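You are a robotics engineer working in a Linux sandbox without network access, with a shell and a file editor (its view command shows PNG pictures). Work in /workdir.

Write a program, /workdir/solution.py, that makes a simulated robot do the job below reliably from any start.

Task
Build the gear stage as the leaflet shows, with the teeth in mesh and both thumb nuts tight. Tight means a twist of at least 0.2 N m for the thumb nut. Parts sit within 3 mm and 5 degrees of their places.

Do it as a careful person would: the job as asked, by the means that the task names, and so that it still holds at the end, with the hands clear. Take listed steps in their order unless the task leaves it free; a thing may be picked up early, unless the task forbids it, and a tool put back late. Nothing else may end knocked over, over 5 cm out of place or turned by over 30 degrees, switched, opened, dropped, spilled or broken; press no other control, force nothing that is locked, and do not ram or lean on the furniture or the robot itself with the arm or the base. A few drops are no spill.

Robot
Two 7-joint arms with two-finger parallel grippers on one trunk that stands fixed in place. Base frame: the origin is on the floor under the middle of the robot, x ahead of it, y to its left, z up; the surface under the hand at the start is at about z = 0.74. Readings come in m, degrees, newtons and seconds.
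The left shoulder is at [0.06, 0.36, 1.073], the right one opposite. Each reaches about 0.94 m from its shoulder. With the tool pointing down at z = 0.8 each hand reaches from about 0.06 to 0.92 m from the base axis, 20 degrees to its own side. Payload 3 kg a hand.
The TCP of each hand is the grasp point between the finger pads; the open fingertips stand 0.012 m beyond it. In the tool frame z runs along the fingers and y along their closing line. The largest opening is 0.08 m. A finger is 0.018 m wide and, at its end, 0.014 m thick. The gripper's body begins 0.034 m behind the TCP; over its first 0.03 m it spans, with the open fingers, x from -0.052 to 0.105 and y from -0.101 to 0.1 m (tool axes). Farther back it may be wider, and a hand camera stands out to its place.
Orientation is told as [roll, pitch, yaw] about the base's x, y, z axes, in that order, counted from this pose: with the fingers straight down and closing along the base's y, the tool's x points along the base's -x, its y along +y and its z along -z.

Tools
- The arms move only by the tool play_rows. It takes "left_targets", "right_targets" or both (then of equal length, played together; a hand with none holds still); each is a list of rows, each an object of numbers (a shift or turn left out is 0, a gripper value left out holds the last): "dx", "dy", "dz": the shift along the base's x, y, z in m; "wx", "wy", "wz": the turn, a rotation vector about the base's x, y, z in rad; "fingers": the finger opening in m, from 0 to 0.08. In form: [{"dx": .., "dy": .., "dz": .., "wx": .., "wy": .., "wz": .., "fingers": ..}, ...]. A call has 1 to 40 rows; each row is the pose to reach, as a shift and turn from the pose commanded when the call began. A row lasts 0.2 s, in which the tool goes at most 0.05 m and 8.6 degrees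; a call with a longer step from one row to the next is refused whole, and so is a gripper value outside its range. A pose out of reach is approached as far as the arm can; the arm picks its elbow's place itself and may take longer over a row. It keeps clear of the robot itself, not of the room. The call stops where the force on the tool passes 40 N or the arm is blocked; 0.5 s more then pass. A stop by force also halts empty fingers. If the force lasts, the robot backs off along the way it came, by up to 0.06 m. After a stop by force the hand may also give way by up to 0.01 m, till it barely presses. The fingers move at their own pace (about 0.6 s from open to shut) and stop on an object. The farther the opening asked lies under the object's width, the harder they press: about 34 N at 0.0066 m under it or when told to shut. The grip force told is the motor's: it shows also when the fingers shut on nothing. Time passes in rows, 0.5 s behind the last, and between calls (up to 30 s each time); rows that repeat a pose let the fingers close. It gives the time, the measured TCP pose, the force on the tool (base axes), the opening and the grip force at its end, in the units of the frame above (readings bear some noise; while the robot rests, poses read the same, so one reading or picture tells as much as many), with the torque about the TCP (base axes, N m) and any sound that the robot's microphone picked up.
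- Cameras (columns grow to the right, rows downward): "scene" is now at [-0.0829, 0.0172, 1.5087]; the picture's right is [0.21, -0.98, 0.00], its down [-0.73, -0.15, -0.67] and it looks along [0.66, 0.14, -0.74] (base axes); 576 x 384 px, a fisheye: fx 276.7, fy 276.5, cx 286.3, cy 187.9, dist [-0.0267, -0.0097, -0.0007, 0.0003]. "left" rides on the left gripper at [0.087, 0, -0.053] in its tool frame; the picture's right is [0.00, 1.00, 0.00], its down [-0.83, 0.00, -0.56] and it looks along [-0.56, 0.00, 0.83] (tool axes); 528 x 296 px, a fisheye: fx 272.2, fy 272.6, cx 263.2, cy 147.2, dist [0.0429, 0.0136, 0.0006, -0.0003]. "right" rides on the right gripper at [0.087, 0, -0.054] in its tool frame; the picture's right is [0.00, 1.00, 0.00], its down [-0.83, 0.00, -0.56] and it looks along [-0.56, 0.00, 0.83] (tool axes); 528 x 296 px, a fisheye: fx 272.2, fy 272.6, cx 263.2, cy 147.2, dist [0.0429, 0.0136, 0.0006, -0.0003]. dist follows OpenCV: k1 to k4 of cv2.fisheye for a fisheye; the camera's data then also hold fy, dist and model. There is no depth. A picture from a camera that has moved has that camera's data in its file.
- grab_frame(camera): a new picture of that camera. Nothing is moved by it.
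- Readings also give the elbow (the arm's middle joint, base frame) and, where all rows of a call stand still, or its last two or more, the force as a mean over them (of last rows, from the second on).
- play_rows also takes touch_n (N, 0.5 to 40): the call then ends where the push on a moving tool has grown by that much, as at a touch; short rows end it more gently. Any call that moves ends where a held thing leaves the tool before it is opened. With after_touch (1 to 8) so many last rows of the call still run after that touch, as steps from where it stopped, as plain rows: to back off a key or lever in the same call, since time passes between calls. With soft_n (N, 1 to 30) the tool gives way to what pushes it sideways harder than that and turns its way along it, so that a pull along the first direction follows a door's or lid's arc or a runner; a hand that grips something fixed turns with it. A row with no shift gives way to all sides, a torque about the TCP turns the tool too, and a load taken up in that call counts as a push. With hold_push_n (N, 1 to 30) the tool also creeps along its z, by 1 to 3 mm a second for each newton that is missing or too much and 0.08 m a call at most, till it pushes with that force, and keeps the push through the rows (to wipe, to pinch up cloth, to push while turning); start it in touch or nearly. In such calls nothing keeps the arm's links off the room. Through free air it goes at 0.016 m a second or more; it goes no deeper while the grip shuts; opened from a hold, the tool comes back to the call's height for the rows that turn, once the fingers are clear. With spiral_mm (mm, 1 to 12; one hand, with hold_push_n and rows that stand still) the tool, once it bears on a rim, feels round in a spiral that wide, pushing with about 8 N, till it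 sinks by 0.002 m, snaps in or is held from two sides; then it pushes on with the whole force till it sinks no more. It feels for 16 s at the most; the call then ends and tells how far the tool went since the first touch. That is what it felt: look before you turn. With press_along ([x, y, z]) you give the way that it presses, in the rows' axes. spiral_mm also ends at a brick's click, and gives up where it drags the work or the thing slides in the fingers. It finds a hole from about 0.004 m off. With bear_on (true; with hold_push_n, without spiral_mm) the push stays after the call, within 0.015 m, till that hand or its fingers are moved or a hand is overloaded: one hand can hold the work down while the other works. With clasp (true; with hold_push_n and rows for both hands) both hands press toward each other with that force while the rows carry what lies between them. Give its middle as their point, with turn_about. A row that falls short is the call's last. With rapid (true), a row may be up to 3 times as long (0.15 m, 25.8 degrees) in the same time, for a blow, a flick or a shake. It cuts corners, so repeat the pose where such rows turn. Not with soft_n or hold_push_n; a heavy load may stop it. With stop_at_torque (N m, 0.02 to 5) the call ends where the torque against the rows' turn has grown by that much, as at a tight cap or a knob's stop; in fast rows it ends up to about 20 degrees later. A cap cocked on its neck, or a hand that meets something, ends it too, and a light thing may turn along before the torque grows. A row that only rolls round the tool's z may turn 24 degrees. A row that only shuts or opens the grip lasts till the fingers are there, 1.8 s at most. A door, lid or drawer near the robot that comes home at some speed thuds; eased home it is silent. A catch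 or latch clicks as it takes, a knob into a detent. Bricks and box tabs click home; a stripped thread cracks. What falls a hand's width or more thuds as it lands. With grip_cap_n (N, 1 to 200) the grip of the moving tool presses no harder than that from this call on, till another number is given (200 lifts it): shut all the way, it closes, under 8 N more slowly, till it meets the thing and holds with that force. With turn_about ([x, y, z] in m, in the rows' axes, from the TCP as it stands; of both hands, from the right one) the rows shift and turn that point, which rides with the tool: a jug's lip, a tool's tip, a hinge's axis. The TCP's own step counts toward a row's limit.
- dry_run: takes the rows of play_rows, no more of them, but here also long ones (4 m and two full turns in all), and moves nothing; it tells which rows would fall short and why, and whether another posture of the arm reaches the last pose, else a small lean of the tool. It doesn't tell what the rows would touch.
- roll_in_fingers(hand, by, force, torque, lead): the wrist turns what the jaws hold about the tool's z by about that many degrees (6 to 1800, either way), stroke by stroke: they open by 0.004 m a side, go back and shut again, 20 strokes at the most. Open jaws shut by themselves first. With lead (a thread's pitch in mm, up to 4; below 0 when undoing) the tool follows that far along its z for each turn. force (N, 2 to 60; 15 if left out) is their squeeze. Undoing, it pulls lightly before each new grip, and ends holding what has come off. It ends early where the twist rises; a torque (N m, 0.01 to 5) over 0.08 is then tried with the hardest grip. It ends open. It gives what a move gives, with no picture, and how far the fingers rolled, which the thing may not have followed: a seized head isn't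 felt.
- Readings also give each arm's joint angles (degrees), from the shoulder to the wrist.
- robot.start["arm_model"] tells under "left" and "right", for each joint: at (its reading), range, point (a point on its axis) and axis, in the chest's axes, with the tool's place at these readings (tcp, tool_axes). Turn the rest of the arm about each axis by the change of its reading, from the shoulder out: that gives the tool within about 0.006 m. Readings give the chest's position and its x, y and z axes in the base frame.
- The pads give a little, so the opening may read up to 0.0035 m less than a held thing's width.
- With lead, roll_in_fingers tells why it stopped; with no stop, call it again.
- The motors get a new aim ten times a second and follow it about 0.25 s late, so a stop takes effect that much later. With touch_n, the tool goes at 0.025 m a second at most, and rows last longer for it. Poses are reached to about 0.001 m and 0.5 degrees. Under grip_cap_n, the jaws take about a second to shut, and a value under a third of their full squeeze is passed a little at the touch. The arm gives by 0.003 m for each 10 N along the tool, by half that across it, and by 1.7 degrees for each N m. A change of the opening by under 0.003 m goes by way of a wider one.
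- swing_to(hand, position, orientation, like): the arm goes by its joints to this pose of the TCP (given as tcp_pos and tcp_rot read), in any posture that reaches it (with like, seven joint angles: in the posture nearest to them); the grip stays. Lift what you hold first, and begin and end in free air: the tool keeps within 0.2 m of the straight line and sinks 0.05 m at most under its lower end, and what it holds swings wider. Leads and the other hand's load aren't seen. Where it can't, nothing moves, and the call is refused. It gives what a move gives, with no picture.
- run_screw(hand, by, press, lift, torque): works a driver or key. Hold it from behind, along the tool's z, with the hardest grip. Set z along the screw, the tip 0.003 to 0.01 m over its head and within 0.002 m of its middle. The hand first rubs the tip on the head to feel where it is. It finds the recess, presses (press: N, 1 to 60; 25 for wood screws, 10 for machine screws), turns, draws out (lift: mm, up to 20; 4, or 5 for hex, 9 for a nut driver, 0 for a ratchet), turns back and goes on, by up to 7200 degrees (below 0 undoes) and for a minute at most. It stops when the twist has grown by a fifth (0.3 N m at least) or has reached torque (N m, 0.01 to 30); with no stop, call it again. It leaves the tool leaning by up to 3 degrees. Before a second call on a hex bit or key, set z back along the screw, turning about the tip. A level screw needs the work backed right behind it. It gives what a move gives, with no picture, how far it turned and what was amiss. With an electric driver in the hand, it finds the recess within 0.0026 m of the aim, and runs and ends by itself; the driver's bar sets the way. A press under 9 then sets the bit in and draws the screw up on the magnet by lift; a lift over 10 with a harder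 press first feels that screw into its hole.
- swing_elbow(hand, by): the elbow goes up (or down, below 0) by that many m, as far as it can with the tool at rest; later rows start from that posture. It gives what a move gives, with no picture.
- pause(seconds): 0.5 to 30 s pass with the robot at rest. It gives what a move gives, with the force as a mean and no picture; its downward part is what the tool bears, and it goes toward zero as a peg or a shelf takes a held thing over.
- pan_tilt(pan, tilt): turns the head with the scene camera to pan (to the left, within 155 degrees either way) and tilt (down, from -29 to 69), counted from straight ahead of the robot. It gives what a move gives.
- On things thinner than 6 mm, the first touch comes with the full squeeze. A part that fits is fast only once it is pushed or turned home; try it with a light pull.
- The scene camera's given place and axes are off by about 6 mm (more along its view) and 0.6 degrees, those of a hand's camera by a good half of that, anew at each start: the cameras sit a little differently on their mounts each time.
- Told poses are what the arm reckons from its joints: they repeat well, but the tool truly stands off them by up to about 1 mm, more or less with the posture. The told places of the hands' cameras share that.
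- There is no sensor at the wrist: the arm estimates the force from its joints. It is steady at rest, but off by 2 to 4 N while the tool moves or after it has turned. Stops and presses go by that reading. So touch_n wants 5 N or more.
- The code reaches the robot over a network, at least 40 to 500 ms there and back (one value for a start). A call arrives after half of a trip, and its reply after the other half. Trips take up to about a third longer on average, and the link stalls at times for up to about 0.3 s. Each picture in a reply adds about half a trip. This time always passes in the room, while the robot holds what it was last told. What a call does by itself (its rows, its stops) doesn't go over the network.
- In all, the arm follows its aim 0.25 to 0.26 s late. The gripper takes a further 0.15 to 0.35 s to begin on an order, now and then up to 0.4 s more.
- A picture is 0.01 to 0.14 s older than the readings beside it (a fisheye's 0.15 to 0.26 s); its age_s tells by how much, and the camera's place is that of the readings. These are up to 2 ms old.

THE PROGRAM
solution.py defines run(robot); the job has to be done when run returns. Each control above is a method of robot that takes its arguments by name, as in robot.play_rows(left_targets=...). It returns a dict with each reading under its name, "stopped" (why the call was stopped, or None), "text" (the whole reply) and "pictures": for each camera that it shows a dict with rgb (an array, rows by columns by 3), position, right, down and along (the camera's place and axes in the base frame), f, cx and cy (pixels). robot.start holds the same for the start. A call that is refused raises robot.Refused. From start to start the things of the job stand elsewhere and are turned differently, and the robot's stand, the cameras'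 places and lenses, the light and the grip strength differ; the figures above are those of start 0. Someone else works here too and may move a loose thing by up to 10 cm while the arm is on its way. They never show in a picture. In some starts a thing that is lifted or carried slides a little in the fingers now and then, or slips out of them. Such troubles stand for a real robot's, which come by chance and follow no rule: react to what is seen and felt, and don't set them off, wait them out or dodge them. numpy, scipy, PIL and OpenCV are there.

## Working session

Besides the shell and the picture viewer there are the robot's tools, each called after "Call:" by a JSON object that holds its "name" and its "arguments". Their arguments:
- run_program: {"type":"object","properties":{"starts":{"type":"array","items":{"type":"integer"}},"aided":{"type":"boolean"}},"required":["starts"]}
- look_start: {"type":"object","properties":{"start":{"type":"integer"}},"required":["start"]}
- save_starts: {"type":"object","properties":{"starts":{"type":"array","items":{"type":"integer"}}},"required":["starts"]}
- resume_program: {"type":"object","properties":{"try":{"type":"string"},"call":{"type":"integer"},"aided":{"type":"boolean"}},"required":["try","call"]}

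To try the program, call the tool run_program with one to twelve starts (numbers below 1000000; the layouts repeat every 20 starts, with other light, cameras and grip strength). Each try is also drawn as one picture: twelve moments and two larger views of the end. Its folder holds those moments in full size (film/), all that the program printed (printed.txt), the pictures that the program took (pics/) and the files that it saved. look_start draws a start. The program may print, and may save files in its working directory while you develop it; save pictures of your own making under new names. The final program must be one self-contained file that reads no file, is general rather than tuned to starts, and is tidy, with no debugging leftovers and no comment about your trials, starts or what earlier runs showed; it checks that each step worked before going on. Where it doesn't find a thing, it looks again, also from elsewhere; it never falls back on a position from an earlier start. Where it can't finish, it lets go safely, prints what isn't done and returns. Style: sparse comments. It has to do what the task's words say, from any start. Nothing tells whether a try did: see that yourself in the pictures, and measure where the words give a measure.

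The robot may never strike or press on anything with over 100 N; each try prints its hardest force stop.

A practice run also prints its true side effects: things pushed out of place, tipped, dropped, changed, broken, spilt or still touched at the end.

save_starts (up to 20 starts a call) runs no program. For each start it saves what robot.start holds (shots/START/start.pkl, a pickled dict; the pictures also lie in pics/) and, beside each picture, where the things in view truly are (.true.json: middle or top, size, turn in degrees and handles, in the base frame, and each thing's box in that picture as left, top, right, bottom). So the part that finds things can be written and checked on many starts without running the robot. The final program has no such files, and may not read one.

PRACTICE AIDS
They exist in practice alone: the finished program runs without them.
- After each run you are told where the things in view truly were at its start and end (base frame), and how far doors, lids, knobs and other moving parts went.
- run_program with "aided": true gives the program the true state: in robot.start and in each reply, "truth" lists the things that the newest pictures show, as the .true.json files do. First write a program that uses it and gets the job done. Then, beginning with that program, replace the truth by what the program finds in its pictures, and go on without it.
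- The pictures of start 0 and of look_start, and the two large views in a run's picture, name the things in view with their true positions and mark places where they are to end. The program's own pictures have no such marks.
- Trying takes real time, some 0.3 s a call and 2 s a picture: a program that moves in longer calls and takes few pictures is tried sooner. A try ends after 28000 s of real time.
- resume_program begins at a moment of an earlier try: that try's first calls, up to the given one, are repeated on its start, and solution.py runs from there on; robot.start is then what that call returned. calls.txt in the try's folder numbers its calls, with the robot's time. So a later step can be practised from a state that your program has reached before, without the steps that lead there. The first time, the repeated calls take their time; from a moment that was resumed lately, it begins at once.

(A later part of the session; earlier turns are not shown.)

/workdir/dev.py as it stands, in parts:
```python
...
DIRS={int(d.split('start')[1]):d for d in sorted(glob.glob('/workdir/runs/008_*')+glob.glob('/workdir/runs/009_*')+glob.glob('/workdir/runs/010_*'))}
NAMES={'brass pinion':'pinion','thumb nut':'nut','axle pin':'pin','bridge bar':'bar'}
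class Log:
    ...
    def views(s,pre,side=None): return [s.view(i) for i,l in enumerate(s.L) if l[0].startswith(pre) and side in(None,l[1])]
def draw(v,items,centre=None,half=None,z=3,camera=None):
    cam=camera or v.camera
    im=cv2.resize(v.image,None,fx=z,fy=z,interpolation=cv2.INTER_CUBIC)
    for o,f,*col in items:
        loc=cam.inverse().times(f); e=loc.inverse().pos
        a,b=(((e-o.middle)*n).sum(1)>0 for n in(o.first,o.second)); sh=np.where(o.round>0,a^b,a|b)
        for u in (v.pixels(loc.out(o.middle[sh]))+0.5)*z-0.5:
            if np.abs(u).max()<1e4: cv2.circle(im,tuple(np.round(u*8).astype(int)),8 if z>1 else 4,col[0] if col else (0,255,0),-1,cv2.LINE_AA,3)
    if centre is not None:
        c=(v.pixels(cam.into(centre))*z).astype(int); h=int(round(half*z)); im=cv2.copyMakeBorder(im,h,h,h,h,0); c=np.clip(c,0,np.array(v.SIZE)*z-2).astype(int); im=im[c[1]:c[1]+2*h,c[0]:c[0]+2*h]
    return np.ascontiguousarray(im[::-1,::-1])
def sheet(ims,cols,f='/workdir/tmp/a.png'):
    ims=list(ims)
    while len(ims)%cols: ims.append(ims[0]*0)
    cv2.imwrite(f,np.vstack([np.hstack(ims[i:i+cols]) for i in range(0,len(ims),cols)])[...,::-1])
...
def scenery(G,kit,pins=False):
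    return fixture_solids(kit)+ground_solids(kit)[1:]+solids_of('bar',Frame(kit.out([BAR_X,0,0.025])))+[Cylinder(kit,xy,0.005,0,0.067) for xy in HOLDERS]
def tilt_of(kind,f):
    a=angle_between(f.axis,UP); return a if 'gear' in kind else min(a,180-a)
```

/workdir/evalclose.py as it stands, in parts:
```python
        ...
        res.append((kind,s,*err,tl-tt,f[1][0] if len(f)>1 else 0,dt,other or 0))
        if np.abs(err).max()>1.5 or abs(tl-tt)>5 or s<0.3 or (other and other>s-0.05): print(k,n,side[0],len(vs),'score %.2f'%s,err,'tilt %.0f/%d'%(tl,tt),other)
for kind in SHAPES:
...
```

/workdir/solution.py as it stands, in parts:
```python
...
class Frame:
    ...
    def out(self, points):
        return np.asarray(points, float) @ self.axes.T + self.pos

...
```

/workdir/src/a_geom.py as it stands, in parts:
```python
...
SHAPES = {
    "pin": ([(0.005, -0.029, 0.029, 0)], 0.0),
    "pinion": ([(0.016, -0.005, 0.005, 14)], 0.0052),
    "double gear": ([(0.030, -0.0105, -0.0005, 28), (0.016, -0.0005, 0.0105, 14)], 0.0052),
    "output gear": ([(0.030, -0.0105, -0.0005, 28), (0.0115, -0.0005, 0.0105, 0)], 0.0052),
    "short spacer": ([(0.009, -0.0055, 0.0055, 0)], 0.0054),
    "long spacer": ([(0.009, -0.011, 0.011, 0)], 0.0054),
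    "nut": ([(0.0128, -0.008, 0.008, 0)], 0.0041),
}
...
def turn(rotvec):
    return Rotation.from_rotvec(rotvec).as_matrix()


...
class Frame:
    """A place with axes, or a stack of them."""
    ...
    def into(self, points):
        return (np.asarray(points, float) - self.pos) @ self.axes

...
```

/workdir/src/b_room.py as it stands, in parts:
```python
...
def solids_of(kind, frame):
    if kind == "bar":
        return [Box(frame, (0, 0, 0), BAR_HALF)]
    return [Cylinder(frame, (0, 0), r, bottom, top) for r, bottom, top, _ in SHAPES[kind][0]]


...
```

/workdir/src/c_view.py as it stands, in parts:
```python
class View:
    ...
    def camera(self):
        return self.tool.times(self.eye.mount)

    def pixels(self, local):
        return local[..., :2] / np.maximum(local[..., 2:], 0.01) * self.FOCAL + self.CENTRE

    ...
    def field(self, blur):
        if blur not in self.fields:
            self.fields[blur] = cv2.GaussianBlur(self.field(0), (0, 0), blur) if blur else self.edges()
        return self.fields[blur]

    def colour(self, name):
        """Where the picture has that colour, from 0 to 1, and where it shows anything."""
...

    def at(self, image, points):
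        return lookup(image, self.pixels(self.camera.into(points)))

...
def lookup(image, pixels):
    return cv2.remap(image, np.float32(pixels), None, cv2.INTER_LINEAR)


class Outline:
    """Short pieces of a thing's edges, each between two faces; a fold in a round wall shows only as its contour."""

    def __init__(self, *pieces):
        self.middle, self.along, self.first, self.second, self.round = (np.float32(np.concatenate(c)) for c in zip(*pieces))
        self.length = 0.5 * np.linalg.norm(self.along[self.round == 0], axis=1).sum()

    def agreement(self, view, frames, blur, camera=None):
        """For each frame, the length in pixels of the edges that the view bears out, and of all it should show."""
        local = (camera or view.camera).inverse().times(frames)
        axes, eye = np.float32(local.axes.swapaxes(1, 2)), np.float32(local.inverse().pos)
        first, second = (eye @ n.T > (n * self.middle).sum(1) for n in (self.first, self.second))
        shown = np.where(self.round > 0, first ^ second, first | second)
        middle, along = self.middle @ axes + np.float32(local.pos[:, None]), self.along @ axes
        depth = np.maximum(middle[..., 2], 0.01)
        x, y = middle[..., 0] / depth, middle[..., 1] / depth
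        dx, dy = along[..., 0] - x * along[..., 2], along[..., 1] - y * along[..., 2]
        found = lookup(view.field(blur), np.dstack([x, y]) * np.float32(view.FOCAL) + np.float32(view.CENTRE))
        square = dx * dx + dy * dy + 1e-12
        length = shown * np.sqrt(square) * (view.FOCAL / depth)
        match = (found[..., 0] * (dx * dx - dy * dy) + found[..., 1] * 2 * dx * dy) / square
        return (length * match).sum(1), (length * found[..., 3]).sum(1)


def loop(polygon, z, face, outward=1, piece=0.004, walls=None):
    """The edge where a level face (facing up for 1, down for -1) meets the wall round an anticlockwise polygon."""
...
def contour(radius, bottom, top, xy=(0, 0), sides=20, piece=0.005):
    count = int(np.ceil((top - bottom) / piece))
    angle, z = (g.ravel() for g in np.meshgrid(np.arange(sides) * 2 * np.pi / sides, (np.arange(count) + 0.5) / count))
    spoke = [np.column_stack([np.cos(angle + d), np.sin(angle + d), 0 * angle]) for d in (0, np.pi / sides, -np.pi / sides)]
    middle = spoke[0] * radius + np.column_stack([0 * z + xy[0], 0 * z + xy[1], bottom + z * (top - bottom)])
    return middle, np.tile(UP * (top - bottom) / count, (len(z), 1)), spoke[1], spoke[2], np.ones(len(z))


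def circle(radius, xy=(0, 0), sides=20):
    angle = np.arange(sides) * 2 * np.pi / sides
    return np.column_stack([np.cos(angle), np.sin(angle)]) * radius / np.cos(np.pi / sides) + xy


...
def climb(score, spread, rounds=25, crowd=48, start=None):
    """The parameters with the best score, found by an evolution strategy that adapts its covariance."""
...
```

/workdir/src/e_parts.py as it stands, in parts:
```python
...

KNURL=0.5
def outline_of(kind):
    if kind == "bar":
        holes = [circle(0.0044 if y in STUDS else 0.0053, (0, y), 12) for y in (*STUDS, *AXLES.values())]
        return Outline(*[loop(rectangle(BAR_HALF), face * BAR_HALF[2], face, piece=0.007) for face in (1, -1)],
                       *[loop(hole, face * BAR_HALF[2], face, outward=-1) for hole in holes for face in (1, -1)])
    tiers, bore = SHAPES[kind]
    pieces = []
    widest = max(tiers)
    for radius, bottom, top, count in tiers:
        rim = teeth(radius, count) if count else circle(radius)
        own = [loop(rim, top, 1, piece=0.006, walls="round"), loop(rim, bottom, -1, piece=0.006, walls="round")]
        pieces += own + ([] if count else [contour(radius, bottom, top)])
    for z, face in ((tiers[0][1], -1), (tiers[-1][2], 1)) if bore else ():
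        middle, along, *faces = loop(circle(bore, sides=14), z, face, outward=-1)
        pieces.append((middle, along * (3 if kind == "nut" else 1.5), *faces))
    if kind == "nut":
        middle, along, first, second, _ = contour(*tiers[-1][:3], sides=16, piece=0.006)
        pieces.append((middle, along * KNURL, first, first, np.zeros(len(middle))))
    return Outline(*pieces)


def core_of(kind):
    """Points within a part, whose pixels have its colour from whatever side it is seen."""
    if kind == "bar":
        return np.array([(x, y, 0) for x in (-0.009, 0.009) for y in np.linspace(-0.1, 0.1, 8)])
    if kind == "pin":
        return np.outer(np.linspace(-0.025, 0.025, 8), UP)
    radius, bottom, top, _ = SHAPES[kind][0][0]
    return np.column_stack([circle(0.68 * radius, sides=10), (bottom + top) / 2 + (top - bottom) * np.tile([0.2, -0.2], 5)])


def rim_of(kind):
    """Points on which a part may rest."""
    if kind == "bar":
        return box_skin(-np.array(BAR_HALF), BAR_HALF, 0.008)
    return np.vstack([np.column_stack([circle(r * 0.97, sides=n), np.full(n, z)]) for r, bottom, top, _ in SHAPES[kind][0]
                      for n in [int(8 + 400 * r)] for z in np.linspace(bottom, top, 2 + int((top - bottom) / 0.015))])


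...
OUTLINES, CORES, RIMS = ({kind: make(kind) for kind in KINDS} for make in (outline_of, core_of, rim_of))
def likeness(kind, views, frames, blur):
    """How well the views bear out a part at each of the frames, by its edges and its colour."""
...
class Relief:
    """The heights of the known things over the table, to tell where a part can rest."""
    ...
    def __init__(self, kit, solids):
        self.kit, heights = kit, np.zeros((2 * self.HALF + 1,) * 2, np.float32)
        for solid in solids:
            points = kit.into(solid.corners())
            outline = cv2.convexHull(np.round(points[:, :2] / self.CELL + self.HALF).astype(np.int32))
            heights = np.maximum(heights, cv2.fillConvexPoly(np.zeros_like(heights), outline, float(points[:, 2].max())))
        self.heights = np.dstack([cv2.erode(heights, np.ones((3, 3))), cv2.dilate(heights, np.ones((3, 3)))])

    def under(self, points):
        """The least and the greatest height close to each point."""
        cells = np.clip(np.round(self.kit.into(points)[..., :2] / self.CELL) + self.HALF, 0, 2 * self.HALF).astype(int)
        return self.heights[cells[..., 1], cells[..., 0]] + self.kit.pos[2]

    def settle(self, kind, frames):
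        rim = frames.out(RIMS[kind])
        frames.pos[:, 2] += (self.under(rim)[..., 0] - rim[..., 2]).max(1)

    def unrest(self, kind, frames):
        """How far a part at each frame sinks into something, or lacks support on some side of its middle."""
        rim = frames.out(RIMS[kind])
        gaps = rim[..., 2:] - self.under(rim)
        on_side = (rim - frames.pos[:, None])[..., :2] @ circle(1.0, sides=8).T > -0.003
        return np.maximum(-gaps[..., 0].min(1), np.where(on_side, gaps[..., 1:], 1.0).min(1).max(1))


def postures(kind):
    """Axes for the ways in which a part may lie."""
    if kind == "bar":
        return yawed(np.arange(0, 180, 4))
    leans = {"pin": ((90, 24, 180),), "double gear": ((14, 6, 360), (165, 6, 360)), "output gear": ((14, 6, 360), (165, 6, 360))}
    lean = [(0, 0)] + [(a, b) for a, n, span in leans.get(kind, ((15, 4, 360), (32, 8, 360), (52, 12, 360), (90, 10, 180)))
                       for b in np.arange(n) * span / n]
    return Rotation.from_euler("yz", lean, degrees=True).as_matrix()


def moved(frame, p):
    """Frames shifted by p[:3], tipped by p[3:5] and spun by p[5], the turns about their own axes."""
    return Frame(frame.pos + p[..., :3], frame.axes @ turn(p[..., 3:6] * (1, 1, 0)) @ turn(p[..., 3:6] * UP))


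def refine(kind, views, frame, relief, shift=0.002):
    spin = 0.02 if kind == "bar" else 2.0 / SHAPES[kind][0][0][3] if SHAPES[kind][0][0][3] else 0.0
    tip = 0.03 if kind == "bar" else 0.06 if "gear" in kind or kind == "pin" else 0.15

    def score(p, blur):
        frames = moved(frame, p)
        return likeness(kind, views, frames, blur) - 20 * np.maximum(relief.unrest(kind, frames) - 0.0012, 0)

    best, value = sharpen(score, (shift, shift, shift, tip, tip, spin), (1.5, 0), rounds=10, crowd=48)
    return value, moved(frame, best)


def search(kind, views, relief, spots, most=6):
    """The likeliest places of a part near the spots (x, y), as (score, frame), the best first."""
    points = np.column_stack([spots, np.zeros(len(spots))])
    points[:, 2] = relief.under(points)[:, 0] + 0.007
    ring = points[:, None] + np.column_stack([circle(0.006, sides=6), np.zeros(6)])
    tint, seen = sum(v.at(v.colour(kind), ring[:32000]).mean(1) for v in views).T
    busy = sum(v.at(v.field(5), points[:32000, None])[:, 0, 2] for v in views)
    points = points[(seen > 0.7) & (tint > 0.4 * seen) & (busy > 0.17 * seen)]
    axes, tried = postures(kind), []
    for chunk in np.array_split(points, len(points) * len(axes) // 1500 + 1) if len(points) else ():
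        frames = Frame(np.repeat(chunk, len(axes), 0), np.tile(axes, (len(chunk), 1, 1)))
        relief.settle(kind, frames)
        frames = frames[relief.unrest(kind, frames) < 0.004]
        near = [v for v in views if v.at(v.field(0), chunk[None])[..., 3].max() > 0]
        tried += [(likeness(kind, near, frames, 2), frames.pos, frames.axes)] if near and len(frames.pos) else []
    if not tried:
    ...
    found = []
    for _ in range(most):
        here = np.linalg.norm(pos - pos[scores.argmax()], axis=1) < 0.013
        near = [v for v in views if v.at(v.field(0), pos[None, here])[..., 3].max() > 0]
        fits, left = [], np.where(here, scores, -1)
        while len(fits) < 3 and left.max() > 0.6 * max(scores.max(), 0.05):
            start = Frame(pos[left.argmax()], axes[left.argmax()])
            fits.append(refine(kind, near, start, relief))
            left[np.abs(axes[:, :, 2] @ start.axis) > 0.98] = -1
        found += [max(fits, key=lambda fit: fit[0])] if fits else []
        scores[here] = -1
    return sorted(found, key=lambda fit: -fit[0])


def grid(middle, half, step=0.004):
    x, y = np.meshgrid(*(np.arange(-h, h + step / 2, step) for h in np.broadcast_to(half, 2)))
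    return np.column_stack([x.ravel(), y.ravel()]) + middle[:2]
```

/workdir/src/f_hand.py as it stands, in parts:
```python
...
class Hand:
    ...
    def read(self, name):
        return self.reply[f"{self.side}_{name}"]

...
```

View /workdir/tmp/a.png

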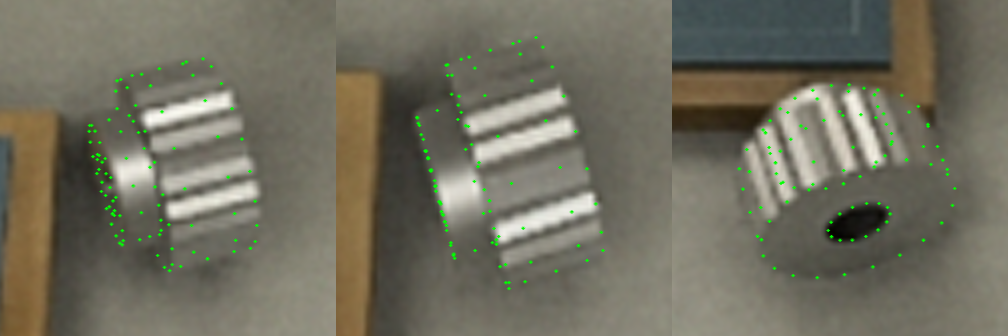

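```bash
cd /workdir && python3 - <<'E'
s=open('src/a_geom.py').read()
s=s.replace('"nut": ([(0.0128, -0.008, 0.008, 0)], 0.0041)','"nut": ([(0.0087, -0.008, -0.003, 0), (0.0128, -0.003, 0.008, 0)], 0.0041)')
open('src/a_geom.py','w').write(s)
s=open('src/c_view.py').read()
s=s.replace('''    def __init__(self, *pieces):
''','''    def __init__(self, *pieces, disc=None):
        self.disc = disc
''')
s=s.replace('''        first, second = (eye @ n.T > (n * self.middle).sum(1) for n in (self.first, self.second))
        shown = np.where(self.round > 0, first ^ second, first | second)
''','')
s=s.replace('''        length = shown * np.sqrt''','''        length = self.shown(eye) * np.sqrt''')
s=s.replace('''    def agreement(self''','''    def shown(self, eye):
        """Which pieces each eye sees; the disc (radius, height) hides what lies behind it."""
        first, second = (eye @ n.T > (n * self.middle).sum(1) for n in (self.first, self.second))
        shown = np.where(self.round > 0, first ^ second, first | second)
        if self.disc:
            x, y, z = self.middle.T
            share = (self.disc[1] - z) / (eye[:, 2:] - z + 1e-9)
            shown &= (share < 0) | (np.hypot(x + share * (eye[:, :1] - x), y + share * (eye[:, 1:2] - y)) > self.disc[0])
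        return shown

    def agreement(self''')
open('src/c_view.py','w').write(s)
s=open('src/e_parts.py').read()
s=s.replace('''    widest = max(tiers)
''','')
s=s.replace('''        own = [loop(rim, top, 1, piece=0.006, walls="round"), loop(rim, bottom, -1, piece=0.006, walls="round")]
        pieces += own + ([] if count else [contour(radius, bottom, top)])
''','''        pieces += [loop(rim, top, 1, piece=0.006, walls="round"), loop(rim, bottom, -1, piece=0.006, walls="round")]
        pieces += [] if count else [contour(radius, bottom, top)]
''')
s=s.replace('''    return Outline(*pieces)
''','''    radius, bottom, top, count = max(tiers)
    return Outline(*pieces, disc=(radius - (0.0045 if count else 0.0005), (bottom + top) / 2) if len(tiers) > 1 else None)
''')
s=s.replace("radius, bottom, top, _ = SHAPES[kind][0][0]","radius, bottom, top, _ = max(SHAPES[kind][0])")
old=s[s.index('    leans = {"pin"'):s.index('def moved')]
new='''    tiers = SHAPES[kind][0]
    leans = (0, 14, 32, 52, 70, 90) + ((110, 128, 148, 166, 180) if len(tiers) > 1 else ())
    around = 36 if kind == "pin" else 18
    turns = [(lean, b) for lean in leans for b in np.linspace(0, 360, 1 + int(around * np.sin(np.radians(lean))), False)]
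    return Rotation.from_euler("yz", turns, degrees=True).as_matrix()


'''
s=s.replace(old,new)
s=s.replace("left[np.abs(axes[:, :, 2] @ start.axis) > 0.98] = -1","left[(axes[:, :, 2] @ start.axis) ** (1 if len(SHAPES.get(kind, [[]])[0]) > 1 else 2) > 0.97] = -1")
s=s.replace("(busy > 0.17 * seen)","(busy > BUSY * seen)").replace("KNURL=0.5","KNURL=0.5\nBUSY=0.08")
open('src/e_parts.py','w').write(s)
s=open('dev.py').read()
s=s.replace("a,b=(((e-o.middle)*n).sum(1)>0 for n in(o.first,o.second)); sh=np.where(o.round>0,a^b,a|b)","sh=o.shown(e[None])[0]")
s=s.replace("return a if 'gear' in kind else","return a if 'gear' in kind or kind=='nut' else")
open('dev.py','w').write(s)
E
sed -i "s/if 'gear' in kind else min/if 'gear' in kind or kind=='nut' else min/; s/np.abs(err).max()>1.5/np.abs(err*[1,1,.7]).max()>1.5/" evalclose.py
cat > both.sh <<'E'
#!/bin/bash
export OMP_NUM_THREADS=1 OPENBLAS_NUM_THREADS=1
(time python3 "$@" 20 21 22 23 24 25 26 27 28 29) > /tmp/o1 2>&1 &
python3 "$@" 30 31 32 33 34 35 36 37 38 39 > /tmp/o2 2>&1; wait; cat /tmp/o1 /tmp/o2 | grep -v '^$\|^user\|^sys'
E
chmod +x both.sh; ./both.sh evalclose.py AC
```

```text
20 A output gear 0.307 -0.209 r 2 score 0.22 [-0.05  0.06 -2.71] tilt 164/15 
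25 A brass pinion 0.691 0.282 l 1 score 0.46 [-1.1   1.99 -1.09] tilt 0/0 
25 A output gear 0.577 -0.291 r 2 score 0.27 [ 0.3   0.09 -0.04] tilt 179/0 
26 A long spacer 0.674 -0.028 l 2 score 0.49 [ 2.21  2.55 -2.13] tilt 89/90 0.332083896834095
27 A short spacer 0.545 0.180 l 2 score 0.39 [ 0.74 -2.04 -0.55] tilt 1/0 0.2600224932276469
pinion        10 score [0.37 0.44 0.49] err mean [-0.01  0.12 -0.56  0.54] sd [0.58 0.66 0.32 0.33] 2nd 0.17 t 0.3 rival 0.0
double gear   10 score [0.37 0.42 0.46] err mean [0.09 0.14 0.31 0.1 ] sd [0.43 0.48 0.52 0.4 ] 2nd 0.15 t 1.1 rival 0.0
output gear   10 score [0.22 0.26 0.48] err mean [-0.05 -0.08 -0.62 32.93] sd [ 0.32  0.27  0.75 65.89] 2nd 0.08 t 0.9 rival 0.0
short spacer  20 score [0.39 0.45 0.53] err mean [-0.04 -0.02 -0.5   2.08] sd [0.46 0.57 0.65 1.06] 2nd 0.27 t 0.3 rival 0.5
long spacer   10 score [0.49 0.51 0.66] err mean [ 0.32  0.08 -0.98  1.07] sd [0.67 0.89 0.47 1.  ] 2nd 0.18 t 0.3 rival 0.33
nut           20 score [0.38 0.42 0.46] err mean [ 0.08  0.01 -0.68  0.86] sd [0.29 0.36 0.62 1.04] 2nd 0.26 t 0.9 rival 0.0
real	0m56.960s
30 A double gear 0.307 0.118 l 2 score 0.14 [ -6.18 -23.66  11.64] tilt 63/15 
36 A long spacer 0.393 0.356 l 2 score 0.60 [ 0.6  -1.75 -2.73] tilt 1/0 0.27929743470396606
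38 A double gear 0.411 0.298 l 2 score 0.16 [  3.42 -13.09  10.63] tilt 91/17 
pinion        10 score [0.45 0.45 0.52] err mean [-0.    0.14 -0.36  0.56] sd [0.35 0.33 0.43 0.48] 2nd 0.19 t 0.3 rival 0.0
double gear   10 score [0.14 0.16 0.52] err mean [-0.25 -3.55  2.19 12.43] sd [ 2.23  7.79  4.49 24.89] 2nd 0.19 t 1.1 rival 0.0
output gear   10 score [0.42 0.47 0.5 ] err mean [-0.17  0.17 -0.13  0.32] sd [0.3  0.37 0.75 0.29] 2nd 0.1 t 0.8 rival 0.0
short spacer  20 score [0.45 0.49 0.55] err mean [ 0.03  0.12 -0.31  2.04] sd [0.32 0.36 0.51 0.86] 2nd 0.12 t 0.3 rival 0.35
long spacer   9 score [0.58 0.59 0.65] err mean [ 0.13 -0.08 -1.06  0.92] sd [0.31 0.64 0.69 1.08] 2nd 0.62 t 0.3 rival 0.47
nut           20 score [0.32 0.37 0.46] err mean [ 0.06  0.1  -0.41  1.23] sd [0.45 0.47 0.52 0.86] 2nd 0.33 t 0.8 rival 0.0
```

```bash
cd /workdir && python3 - <<'E'
s=open('src/e_parts.py').read()
old=s[s.index('def refine'):s.index('def grid')]
new='''def polish(kind, score, shift, tip):
    """Climbs to the best shift, tip and spin of a part, trying every phase of its teeth on the way."""
    counts = [count for *_, count in SHAPES.get(kind, [[]])[0] if count]
    spread = np.array([*np.broadcast_to(shift, 3), *np.broadcast_to(tip, 2), 0.02 * (kind == "bar")])
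    best, _ = climb(lambda p: score(p, 1.5), spread, 8)
    if counts:
        spread[5] = 0.7 / max(counts)
        crowd = best + np.random.default_rng(1).standard_normal((300, 6)) * spread * 0.35
        crowd[:, 5] = np.linspace(0, 2 * np.pi / min(counts), len(crowd))
        best = crowd[score(crowd, 0).argmax()]
    return climb(lambda p: score(p, 0), spread * 0.4, 16, start=best)


def refine(kind, views, frame, relief):
    def score(p, blur):
        frames = moved(frame, p)
        return likeness(kind, views, frames, blur) - 20 * np.maximum(relief.unrest(kind, frames) - 0.0012, 0)

    best, value = polish(kind, score, 0.002, min(0.15, 0.002 / np.linalg.norm(RIMS[kind], axis=1).max()))
    return value, moved(frame, best)


def showing(views, points):
    return [v for v in views if v.at(v.field(0), points[None])[..., 3].max() > 0]


def search(kind, views, relief, spots, most=6):
    """The likeliest places of a part near the spots (x, y), as (score, frame), the best first."""
    points = np.column_stack([spots, np.zeros(len(spots))])
    points[:, 2] = relief.under(points)[:, 0] + 0.007
    ring = np.column_stack([circle(0.7 * np.abs(CORES[kind][:, 0]).max() + 0.002, sides=8), np.zeros(8)])
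    tint, seen = sum(v.at(v.colour(kind), points + ring[:, None]).mean(0) for v in views).T
    busy = sum(v.at(v.field(5), points + ring[:, None])[..., 2].mean(0) for v in views)
    points = points[(seen > 0.6) & (tint > 0.4 * seen) & (busy > BUSY * seen)]
    axes, tried = postures(kind), []
    for chunk in np.array_split(points, len(points) * len(axes) // 4000 + 1) if len(points) else ():
        frames = Frame(np.repeat(chunk, len(axes), 0), np.tile(axes, (len(chunk), 1, 1)))
        relief.settle(kind, frames)
        frames, near = frames[relief.unrest(kind, frames) < 0.004], showing(views, chunk)
        tried += [(likeness(kind, near, frames, 2), frames.pos, frames.axes)] if near and len(frames.pos) else []
    if not tried:
        return []
    scores, pos, axes = (np.concatenate(c) for c in zip(*tried))
    lean = np.digitize(np.degrees(np.arccos(np.clip(axes[:, 2, 2], -1, 1))), (5, 40, 80, 100, 140))
    found, reach = [], max(0.013, 1.2 * np.abs(CORES[kind]).max())
    while len(found) < most and scores.max() > 0.03:
        here = np.linalg.norm(pos - pos[scores.argmax()], axis=1) < reach
        firsts = [np.where(here & (lean == c), scores, -1).argmax() for c in np.unique(lean[here])]
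        near = showing(views, pos[None, scores.argmax()])
        fits = [refine(kind, near, Frame(pos[i], axes[i]), relief) for i in firsts if near and scores[i] > 0.3 * scores.max()]
        found.append(max(fits, key=lambda fit: fit[0], default=(0.0, None)))
        scores[here] = -1
    return sorted((fit for fit in found if fit[0] > 0), key=lambda fit: -fit[0])


'''
s=s.replace(old,new)
open('src/e_parts.py','w').write(s)
E
./both.sh evalclose.py AC
```

```text
25 A brass pinion 0.691 0.282 l 1 score 0.46 [-1.13  1.98 -1.02] tilt 0/0 
25 A output gear 0.577 -0.291 r 2 score 0.27 [ 0.31  0.12 -0.12] tilt 179/0 
25 A short spacer 0.482 -0.127 r 2 score 0.48 [-0.35 -0.18  1.57] tilt 5/0 0.2984472694677966
26 A long spacer 0.674 -0.028 l 2 score 0.49 [ 2.21  2.55 -2.11] tilt 89/90 0.33218234766964944
27 A short spacer 0.545 0.180 l 2 score 0.38 [ 0.7  -1.67 -0.24] tilt 1/0 0.2617718864922599
pinion        10 score [0.37 0.44 0.49] err mean [-0.02  0.12 -0.54  0.55] sd [0.59 0.66 0.3  0.36] 2nd 0.13 t 0.3 rival 0.0
double gear   10 score [0.37 0.49 0.55] err mean [0.1  0.15 0.29 0.15] sd [0.42 0.49 0.5  0.38] 2nd 0.15 t 1.3 rival 0.0
output gear   10 score [0.27 0.43 0.5 ] err mean [-0.07 -0.04 -0.54 18.14] sd [ 0.34  0.29  0.42 53.56] 2nd 0.0 t 1.0 rival 0.0
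short spacer  20 score [0.38 0.45 0.53] err mean [-0.03  0.   -0.47  2.21] sd [0.45 0.5  0.66 1.16] 2nd 0.26 t 0.3 rival 0.46
long spacer   10 score [0.49 0.51 0.66] err mean [ 0.32  0.08 -1.    1.07] sd [0.67 0.88 0.46 1.03] 2nd 0.17 t 0.3 rival 0.33
nut           20 score [0.38 0.42 0.46] err mean [ 0.08  0.04 -0.69  0.69] sd [0.31 0.35 0.62 0.98] 2nd 0.53 t 1.0 rival 0.0
real	1m4.060s
30 A double gear 0.307 0.118 l 2 score 0.23 [-0.53  0.31 -2.23] tilt 165/15 
36 A long spacer 0.393 0.356 l 2 score 0.60 [ 0.59 -1.75 -2.76] tilt 1/0 0.30587930953253634
pinion        10 score [0.45 0.45 0.52] err mean [ 0.    0.15 -0.35  0.51] sd [0.34 0.32 0.42 0.49] 2nd 0.15 t 0.3 rival 0.0
double gear   10 score [0.23 0.49 0.54] err mean [-0.02  0.18 -0.32 15.3 ] sd [ 0.26  0.41  0.72 45.04] 2nd 0.18 t 1.3 rival 0.0
output gear   10 score [0.42 0.46 0.5 ] err mean [-0.17  0.16 -0.12  0.34] sd [0.29 0.37 0.75 0.32] 2nd 0.0 t 0.9 rival 0.0
short spacer  20 score [0.44 0.49 0.55] err mean [ 0.03  0.13 -0.32  1.92] sd [0.32 0.38 0.5  0.94] 2nd 0.23 t 0.3 rival 0.35
long spacer   9 score [0.58 0.59 0.65] err mean [ 0.11 -0.08 -1.04  0.88] sd [0.3  0.64 0.7  1.09] 2nd 0.21 t 0.3 rival 0.47
nut           20 score [0.32 0.37 0.46] err mean [ 0.08  0.16 -0.42  1.24] sd [0.43 0.49 0.52 0.78] 2nd 0.3 t 0.9 rival 0.0
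```

```bash
cd /workdir && cat > /tmp/t.py <<'E'
import sys; sys.path.insert(0,'/workdir')
import dev
from dev import *
orig=dev.refine
def dbg(kind,views,frame,relief):
    r=orig(kind,views,frame,relief); print('  start',(frame.pos-C)*1e3,frame.axis,'c %.2f'%likeness(kind,views,moved(frame,np.zeros((1,6))),2)[0],'->',(r[1].pos-C)*1e3,r[1].axis,round(r[0],2)); return r
dev.refine=dbg
ims=[]
for k,key in((25,'output'),(30,'double')):
    G=Log(k); vs=G.views(('A '+key,'C '+key)); kit=G.kits[vs[0].side]; kind=key+' gear'
    t=[t for t in vs[0].truth if t['name']==kind][0]; C=np.array(t['centre']); rel=Relief(kit,scenery(G,kit)); print(t)
    f=search(kind,vs,rel,grid(C+[0.003,-0.002,0],0.02,0.003),1)
    for ax in ([0,0,0],[0,-.26,0]):
        r=dbg(kind,vs,Frame(C,turn(ax)),rel)
    ims+=[draw(v,[],C,70,2) for v in vs]+[np.dstack([np.uint8(np.clip(lookup(v.field(0),np.dstack(np.meshgrid(*[np.arange(280)*-.5+70+c for c in v.pixels(v.camera.into(C))])))[...,2],0,1)*255)]*3) for v in vs]
sheet(ims,4)
E
python3 /tmp/t.py
```

```text
{'name': 'output gear', 'centre': [0.577, -0.291, 0.759], 'size': [0.059, 0.059, 0.021], 'yaw': -151.0, 'tilt': 0, 'foot_top_z': [0.749, 0.77]}
  start [1.   2.   0.19] [ 0.07 -0.23  0.97] c 0.07 -> [ 1.3   0.95 -1.32] [ 0.06 -0.09  0.99] 0.2
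  start [1.   2.   5.56] [-0.77  0.16 -0.62] c 0.03 -> [2.26 0.13 6.25] [-0.71  0.13 -0.7 ] 0.08
  start [ 1.  -1.   0.5] [ 0.  0. -1.] c 0.06 -> [ 0.6   0.02 -0.12] [ 0.01 -0.02 -1.  ] 0.27
  start [0. 0. 0.] [0. 0. 1.] c 0.11 -> [0.31 0.27 1.07] [-0.01 -0.    1.  ] 0.32
  start [0. 0. 0.] [-0.26 -0.    0.97] c 0.06 -> [ 0.72  2.85 -0.6 ] [ 0.06 -0.16  0.99] 0.18
{'name': 'double gear', 'centre': [0.307, 0.118, 0.758], 'size': [0.059, 0.059, 0.021], 'yaw': -104.0, 'tilt': 15, 'foot_top_z': [0.738, 0.777]}
  start [ -5.   -22.    13.57] [0.88 0.34 0.34] c 0.06 -> [ -6.01 -24.1   11.65] [0.87 0.21 0.45] 0.14
  start [ -2.   -13.    11.46] [0.95 0.32 0.  ] c 0.04 -> [ -3.56 -15.89  11.61] [0.92 0.34 0.17] 0.07
  start [1.   2.   9.51] [ 0.88  0.34 -0.34] c 0.03 -> [2.21 4.17 9.67] [ 0.85  0.38 -0.37] 0.09
  start [ 1.   -1.    1.78] [ 0.43 -0.31 -0.85] c 0.04 -> [ 0.96 -1.96 -0.44] [ 0.42 -0.18 -0.89] 0.16
  start [0. 0. 0.] [0. 0. 1.] c 0.06 -> [-0.72  0.1  -0.72] [-0.25  0.01  0.97] 0.58
  start [0. 0. 0.] [-0.26 -0.    0.97] c 0.16 -> [-0.72  0.1  -0.71] [-0.25  0.01  0.97] 0.58
```

View /workdir/tmp/a.png

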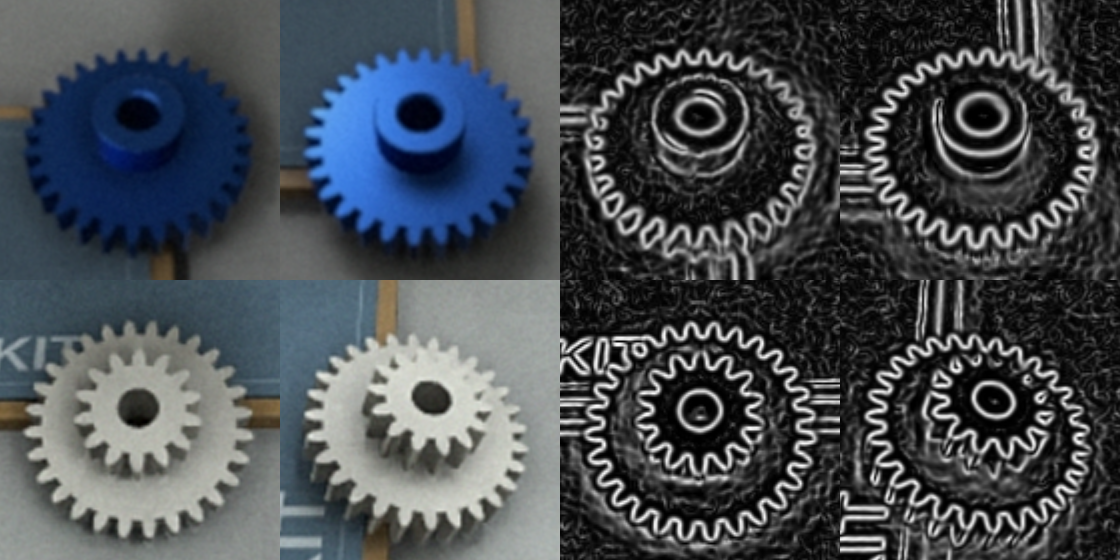

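```bash
cd /workdir && python3 - <<'E'
s=open('src/e_parts.py').read()
old=s[s.index('    return np.vstack([np.column_stack([circle(r * 0.97'):s.index('KINDS =')]
new='''    rings = [(r * 0.97, z) for r, bottom, top, _ in SHAPES[kind][0] for z in np.linspace(bottom, top, 2 + int((top - bottom) / 0.015))]
    rings += [(r * share, z) for r, z in (rings[0], rings[-1]) for share in ((0.6, 0.2) if r > 0.02 else (0.45,) if r > 0.01 else ())]
    return np.array([(*xy, z) for r, z in rings for xy in circle(r, sides=int(6 + 450 * r))])


'''
s=s.replace(old,new)
s=s.replace("1 + int(around * np.sin(np.radians(lean)))","1 + int(around * np.sin(np.radians(lean)) ** 0.6)")
s=s.replace("frames[relief.unrest(kind, frames) < 0.004]","frames[relief.unrest(kind, frames) < 0.003 + 0.1 * size]")
s=s.replace("    axes, tried = postures(kind), []","    axes, tried, size = postures(kind), [], np.linalg.norm(RIMS[kind], axis=1).max()")
s=s.replace("max(0.013, 1.2 * np.abs(CORES[kind]).max())","max(0.013, 0.8 * size)")
open('src/e_parts.py','w').write(s)
E
./both.sh evalclose.py AC
```

```text
25 A brass pinion 0.691 0.282 l 1 score 0.46 [-1.13  2.   -1.04] tilt 0/0 
26 A long spacer 0.674 -0.028 l 2 score 0.49 [ 2.2   2.55 -2.1 ] tilt 89/90 0.3285315781792516
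pinion        10 score [0.37 0.44 0.49] err mean [-0.02  0.12 -0.55  0.53] sd [0.59 0.67 0.3  0.38] 2nd 0.08 t 0.3 rival 0.0
double gear   10 score [0.37 0.49 0.55] err mean [0.09 0.15 0.29 0.14] sd [0.42 0.49 0.52 0.38] 2nd 0.12 t 1.7 rival 0.0
output gear   10 score [0.45 0.46 0.5 ] err mean [-0.1  -0.03 -0.4   0.32] sd [0.31 0.3  0.67 0.27] 2nd 0.0 t 1.3 rival 0.0
short spacer  20 score [0.39 0.45 0.53] err mean [-0.02  0.04 -0.36  2.23] sd [0.51 0.33 0.85 1.05] 2nd 0.27 t 0.3 rival 0.49
long spacer   10 score [0.49 0.51 0.66] err mean [ 0.31  0.08 -0.99  1.07] sd [0.68 0.89 0.46 1.02] 2nd 0.0 t 0.3 rival 0.33
nut           20 score [0.38 0.42 0.46] err mean [ 0.06  0.03 -0.67  0.8 ] sd [0.31 0.35 0.62 0.99] 2nd 0.32 t 1.1 rival 0.0
real	1m12.397s
36 A long spacer 0.393 0.356 l 2 score 0.60 [ 0.59 -1.75 -2.72] tilt 1/0 0.3061002537492296
38 A thumb nut 0.640 -0.245 r 2 score 0.32 [ 0.16  0.17 -0.23] tilt 7/0 
pinion        10 score [0.45 0.45 0.52] err mean [ 0.01  0.14 -0.35  0.52] sd [0.35 0.32 0.43 0.49] 2nd 0.15 t 0.4 rival 0.0
double gear   10 score [0.52 0.53 0.56] err mean [-0.06  0.2  -0.16  0.2 ] sd [0.33 0.42 0.4  0.26] 2nd 0.16 t 1.6 rival 0.0
output gear   10 score [0.42 0.46 0.5 ] err mean [-0.17  0.17 -0.12  0.37] sd [0.28 0.38 0.75 0.35] 2nd 0.0 t 1.3 rival 0.0
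short spacer  20 score [0.44 0.49 0.54] err mean [ 0.02  0.13 -0.3   2.  ] sd [0.32 0.38 0.51 0.86] 2nd 0.23 t 0.3 rival 0.35
long spacer   9 score [0.58 0.59 0.65] err mean [ 0.11 -0.08 -1.02  0.94] sd [0.29 0.65 0.69 1.15] 2nd 0.2 t 0.3 rival 0.36
nut           20 score [0.32 0.37 0.47] err mean [ 0.09  0.15 -0.41  1.31] sd [0.38 0.46 0.5  1.5 ] 2nd 0.3 t 1.0 rival 0.0
```

```bash
cd /workdir && cat > evalsurvey.py <<'E'
from dev import *
ks=[int(a) for a in sys.argv[1:]]
res=[]
for k in ks:
    G=Log(k); kit=G.kits['left']; vs=G.views('mid')
    solids=scenery(G,kit); spots=grid(kit.out([0.07,0,0]),(0.27,0.5))
    l=G.leaf.into(np.column_stack([spots,0*spots[:,0]])); spots=spots[(l[:,0]<-0.005)|(np.abs(l[:,1])>0.215)]
    T={}
    for v in vs:
        for t in v.truth: T[t['name'],tuple(t['centre'])]=t
    line=[]
    for kind in ('output gear','double gear','pinion','long spacer','short spacer','nut'):
        t0=time.time(); rel=Relief(kit,solids); f=search(kind,vs,rel,spots,5); dt=time.time()-t0
        fam=[t for t in T.values() if NAMES.get(t['name'],t['name']).split()[-1]==kind.split()[-1] and ('gear' not in kind or t['name']==kind)]
        false=[(s,fr) for s,fr in f if not any(np.linalg.norm(fr.pos-t['centre'])<0.02 for t in fam)]
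        for t in fam:
            if NAMES.get(t['name'],t['name'])!=kind: continue
            hit=[(s,fr) for s,fr in f if np.linalg.norm(fr.pos-t['centre'])<0.012]
            s=hit[0][0] if hit else 0; fs=false[0][0] if false else 0
            res.append((kind,s,fs,dt,np.linalg.norm(hit[0][1].pos-t['centre'])*1e3 if hit else 99))
            if s<fs+0.05 or s<0.2: print(k,kind,kit.into(t['centre']),t['tilt'],'views',len(showing(vs,np.array([t['centre']]))),'s %.2f false %.2f'%(s,fs),kit.into(false[0][1].pos)*1e3 if false else '')
            if hit: solids=solids+solids_of(kind,hit[0][1])
for kind in SHAPES:
    a=np.array([r[1:] for r in res if r[0]==kind])
    if len(a): print('%-13s'%kind,len(a),'score',np.percentile(a[:,0],[0,10,50]),'false',np.percentile(a[:,1],[50,90,100]),'t',a[:,2].mean().round(1),'err',np.percentile(a[:,3],[50,90]))
E
./both.sh evalsurvey.py
```

```text
Still running in the background as job /tmp/bash_jobs.1000/ee74f6beb501 (pid 2644).
```

```bash
cat /tmp/o1 /tmp/o2; ps aux | grep evalsurvey | head; free -m
```

```text
agent     2647  0.0  0.1   5260  4204 ?        S    01:20   0:00 /bin/bash ./both.sh evalsurvey.py
agent     2648  0.0  0.0   5260  2088 ?        S    01:20   0:00 /bin/bash ./both.sh evalsurvey.py
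agent     2871  0.0  0.0   4320  2664 ?        S    01:37   0:00 grep evalsurvey
               total        used        free      shared  buff/cache   available
Mem:            3984        1570        2239          13         395        2413
Swap:              0           0           0
```

```bash
kill -- -$(cat /tmp/bash_jobs.1000/ee74f6beb501/pid); cd /workdir && cat > /tmp/t.py <<'E'
import sys; sys.path.insert(0,'/workdir')
from dev import *
ims=[]
for k in (27,35):
    G=Log(k); kit=G.kits['left']; vs=G.views('mid')
    xs=np.arange(0.34,-0.2,-0.002); ys=np.arange(0.5,-0.5,-0.002)
    P=kit.out(np.stack(np.broadcast_arrays(xs[:,None],ys[None,:],0.012),-1))
    F=[v.at(v.field(6),P) for v in vs]; seen=sum(f[...,3] for f in F)
    e=sum(f[...,2] for f in F)/(seen+.1); o=sum(f[...,2]-np.hypot(f[...,0],f[...,1]) for f in F)/(seen+.1)
    rgb=sum(v.at(np.float32(v.image),P)*f[...,3:] for v,f in zip(vs,F))/(seen[...,None]+.01)
    ims+=[np.uint8(rgb.clip(0,255)),np.dstack([np.uint8((e*800).clip(0,255))]*3),np.dstack([np.uint8((o*1200).clip(0,255))]*3)]
sheet(ims,3)
E
python3 /tmp/t.py
```

```text
(no output)
```

View /workdir/tmp/a.png

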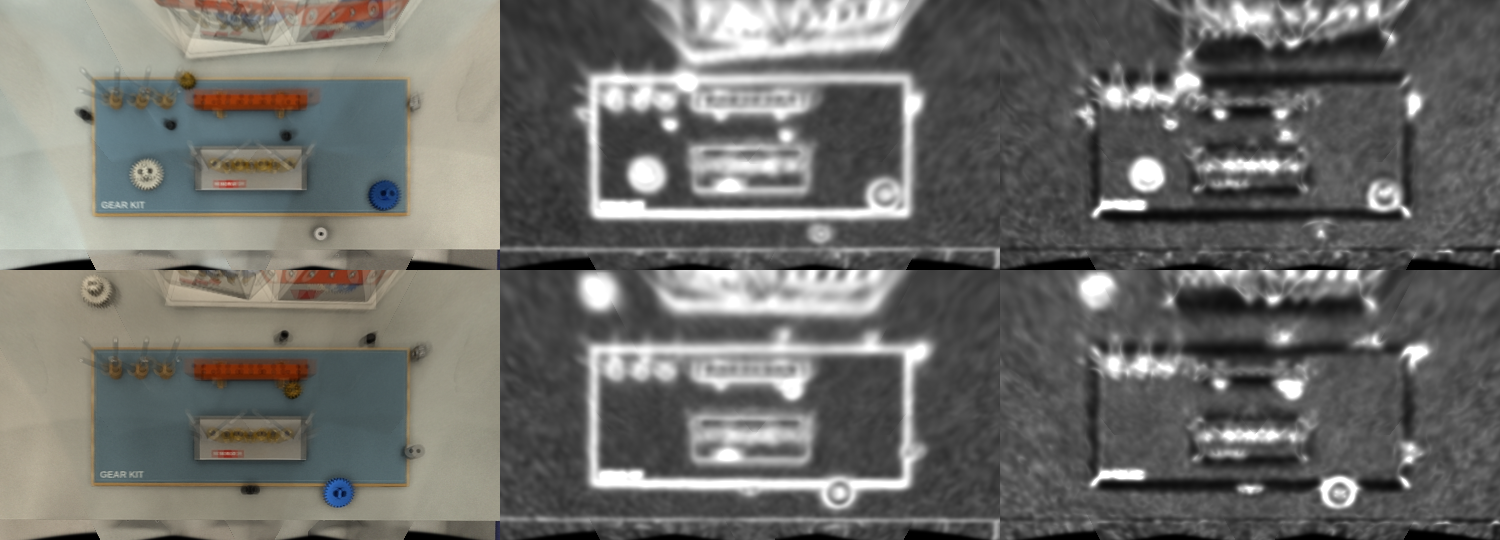

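```bash
cd /workdir && python3 - <<'E'
s=open('src/c_view.py').read()
s=s.replace('''    def at(self, image, points):''','''    def clutter(self):
        """Where strong edges of many directions lie close together, as they do on a small part."""
        if "clutter" not in self.fields:
            strong = cv2.GaussianBlur(self.field(0) * np.clip(self.field(0)[..., 2:3] / 0.2 - 1.3, 0, 1), (0, 0), 6)
            self.fields["clutter"] = strong[..., 2] - 0.9 * np.hypot(strong[..., 0], strong[..., 1])
        return self.fields["clutter"]

    def at(self, image, points):''')
open('src/c_view.py','w').write(s)
E
cat > /tmp/t.py <<'E'
import sys; sys.path.insert(0,'/workdir')
from dev import *
ims=[];R={}
for k in sorted(DIRS):
    G=Log(k); kit=G.kits['left']; vs=G.views('mid')
    xs=np.arange(0.34,-0.2,-0.002); ys=np.arange(0.5,-0.5,-0.002)
    P=kit.out(np.stack(np.broadcast_arrays(xs[:,None],ys[None,:],0.012),-1))
    seen=sum(v.at(v.field(0),P)[...,3] for v in vs); o=sum(v.at(v.clutter(),P) for v in vs)/(seen+.1)
    if k in(27,35,26,23): ims+=[np.dstack([np.uint8((o*2500).clip(0,255))]*3)]
    T={(t['name'],tuple(t['centre'])):t for v in vs for t in v.truth}
    for t in T.values():
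        kind=NAMES.get(t['name'],t['name'])
        if kind in SHAPES and kind!='pin':
            ring=np.column_stack([circle(0.7*np.abs(CORES[kind][:,0]).max()+0.002,sides=8),np.zeros(8)])+t['centre']
            s=sum(v.at(v.field(0),ring[None])[...,3].mean() for v in vs)
            R.setdefault(kind,[]).append(sum(v.at(v.clutter(),ring[None]).mean() for v in vs)/(s+1e-3))
for k,r in R.items(): print(k,np.sort(r)[:6]*100,np.median(r)*100)
print([(o>t).mean() for t in(0.01,0.02,0.03,0.05)])
sheet(ims,2)
E
python3 /tmp/t.py
```

```text
pinion [13.59 16.27 16.41 17.3  17.61 18.19] 19.373413
double gear [14.7  15.89 16.11 16.12 16.14 16.21] 16.642067
output gear [5.48 5.97 6.61 6.73 6.73 7.  ] 7.787171
short spacer [10.95 11.34 11.34 11.55 11.78 12.1 ] 14.463149
long spacer [10.26 10.49 11.   11.2  11.22 11.27] 11.607398
nut [ 9.14  9.54  9.63  9.64  9.79 10.06] 11.5274725
[np.float64(0.31955555555555554), np.float64(0.23696296296296296), np.float64(0.1757037037037037), np.float64(0.11294814814814814)]
```

View /workdir/tmp/a.png

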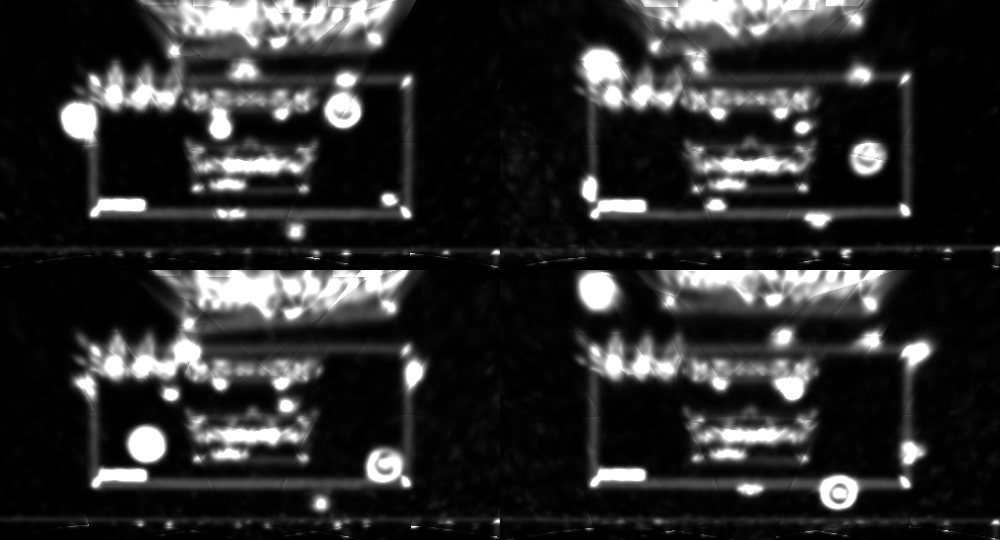

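```bash
cd /workdir && python3 - <<'E'
s=open('src/e_parts.py').read()
old=s[s.index("    busy = sum(v.at(v.field(5)"):s.index("    axes, tried, size")]
new='''    busy = sum(v.at(v.clutter(), points + ring[:, None]).mean(0) for v in views) / (seen + 0.1)
    busy *= (seen > 0.6) & (tint > 0.4 * seen)
    points = points[busy > max(0.02, np.sort(busy)[-900:][0])]
'''
s=s.replace(old,new).replace("BUSY=0.08\n","")
open('src/e_parts.py','w').write(s)
E
OMP_NUM_THREADS=1 timeout 500 python3 -m cProfile -s tottime evalsurvey.py 27 | head -30
```

```text
27 double gear [-0.01  0.21  0.02] 0 views 2 s 0.00 false 0.39 [ 9.9  -5.19 50.07]
27 pinion [0.18 0.13 0.01] 0 views 5 s 0.15 false 0.16 [-5.28 -9.85 48.19]
27 nut [ 0.14 -0.33  0.01] 53 views 4 s 0.36 false 0.46 [-23.84  38.1   32.86]
pinion        1 score [0.15 0.15 0.15] false [0.16 0.16 0.16] t 0.9 err [11.7 11.7]
double gear   1 score [0. 0. 0.] false [0.39 0.39 0.39] t 10.7 err [99. 99.]
output gear   1 score [0.37 0.37 0.37] false [0. 0. 0.] t 1.6 err [0.91 0.91]
short spacer  2 score [0.51 0.51 0.55] false [0. 0. 0.] t 0.9 err [0.84 0.87]
long spacer   1 score [0.49 0.49 0.49] false [0. 0. 0.] t 1.3 err [0.97 0.97]
nut           2 score [0.36 0.39 0.47] false [0.46 0.46 0.46] t 7.4 err [1.1  1.14]
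         1483288 function calls (1467052 primitive calls) in 23.218 seconds

   Ordered by: internal time

   ncalls  tottime  percall  cumtime  percall filename:lineno(function)
     7448    9.871    0.001   15.545    0.002 ALL:328(agreement)
     7448    2.389    0.000    2.764    0.000 ALL:318(shown)
    15556    2.155    0.000    2.155    0.000 {remap}
    54973    1.772    0.000    1.772    0.000 {method 'reduce' of 'numpy.ufunc' objects}
     2208    0.806    0.000    1.406    0.001 ALL:493(under)
     2130    0.772    0.000    2.976    0.001 ALL:502(unrest)
    10442    0.768    0.000    0.770    0.000 ALL:89(into)
     9801    0.745    0.000    0.752    0.000 ALL:85(out)
     8126    0.539    0.000    0.539    0.000 ALL:226(pixels)
     7496    0.407    0.000    0.441    0.000 _shape_base_impl.py:676(dstack)
    22344    0.284    0.000    0.374    0.000 ALL:320(<genexpr>)
      108    0.261    0.002    0.261    0.002 {GaussianBlur}
    30475    0.245    0.000    0.295    0.000 ALL:92(times)
     2130    0.177    0.000   17.004    0.008 ALL:471(likeness)
     7484    0.151    0.000    0.271    0.000 ALL:244(colour)
      156    0.096    0.001    4.947    0.032 ALL:373(climb)
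```

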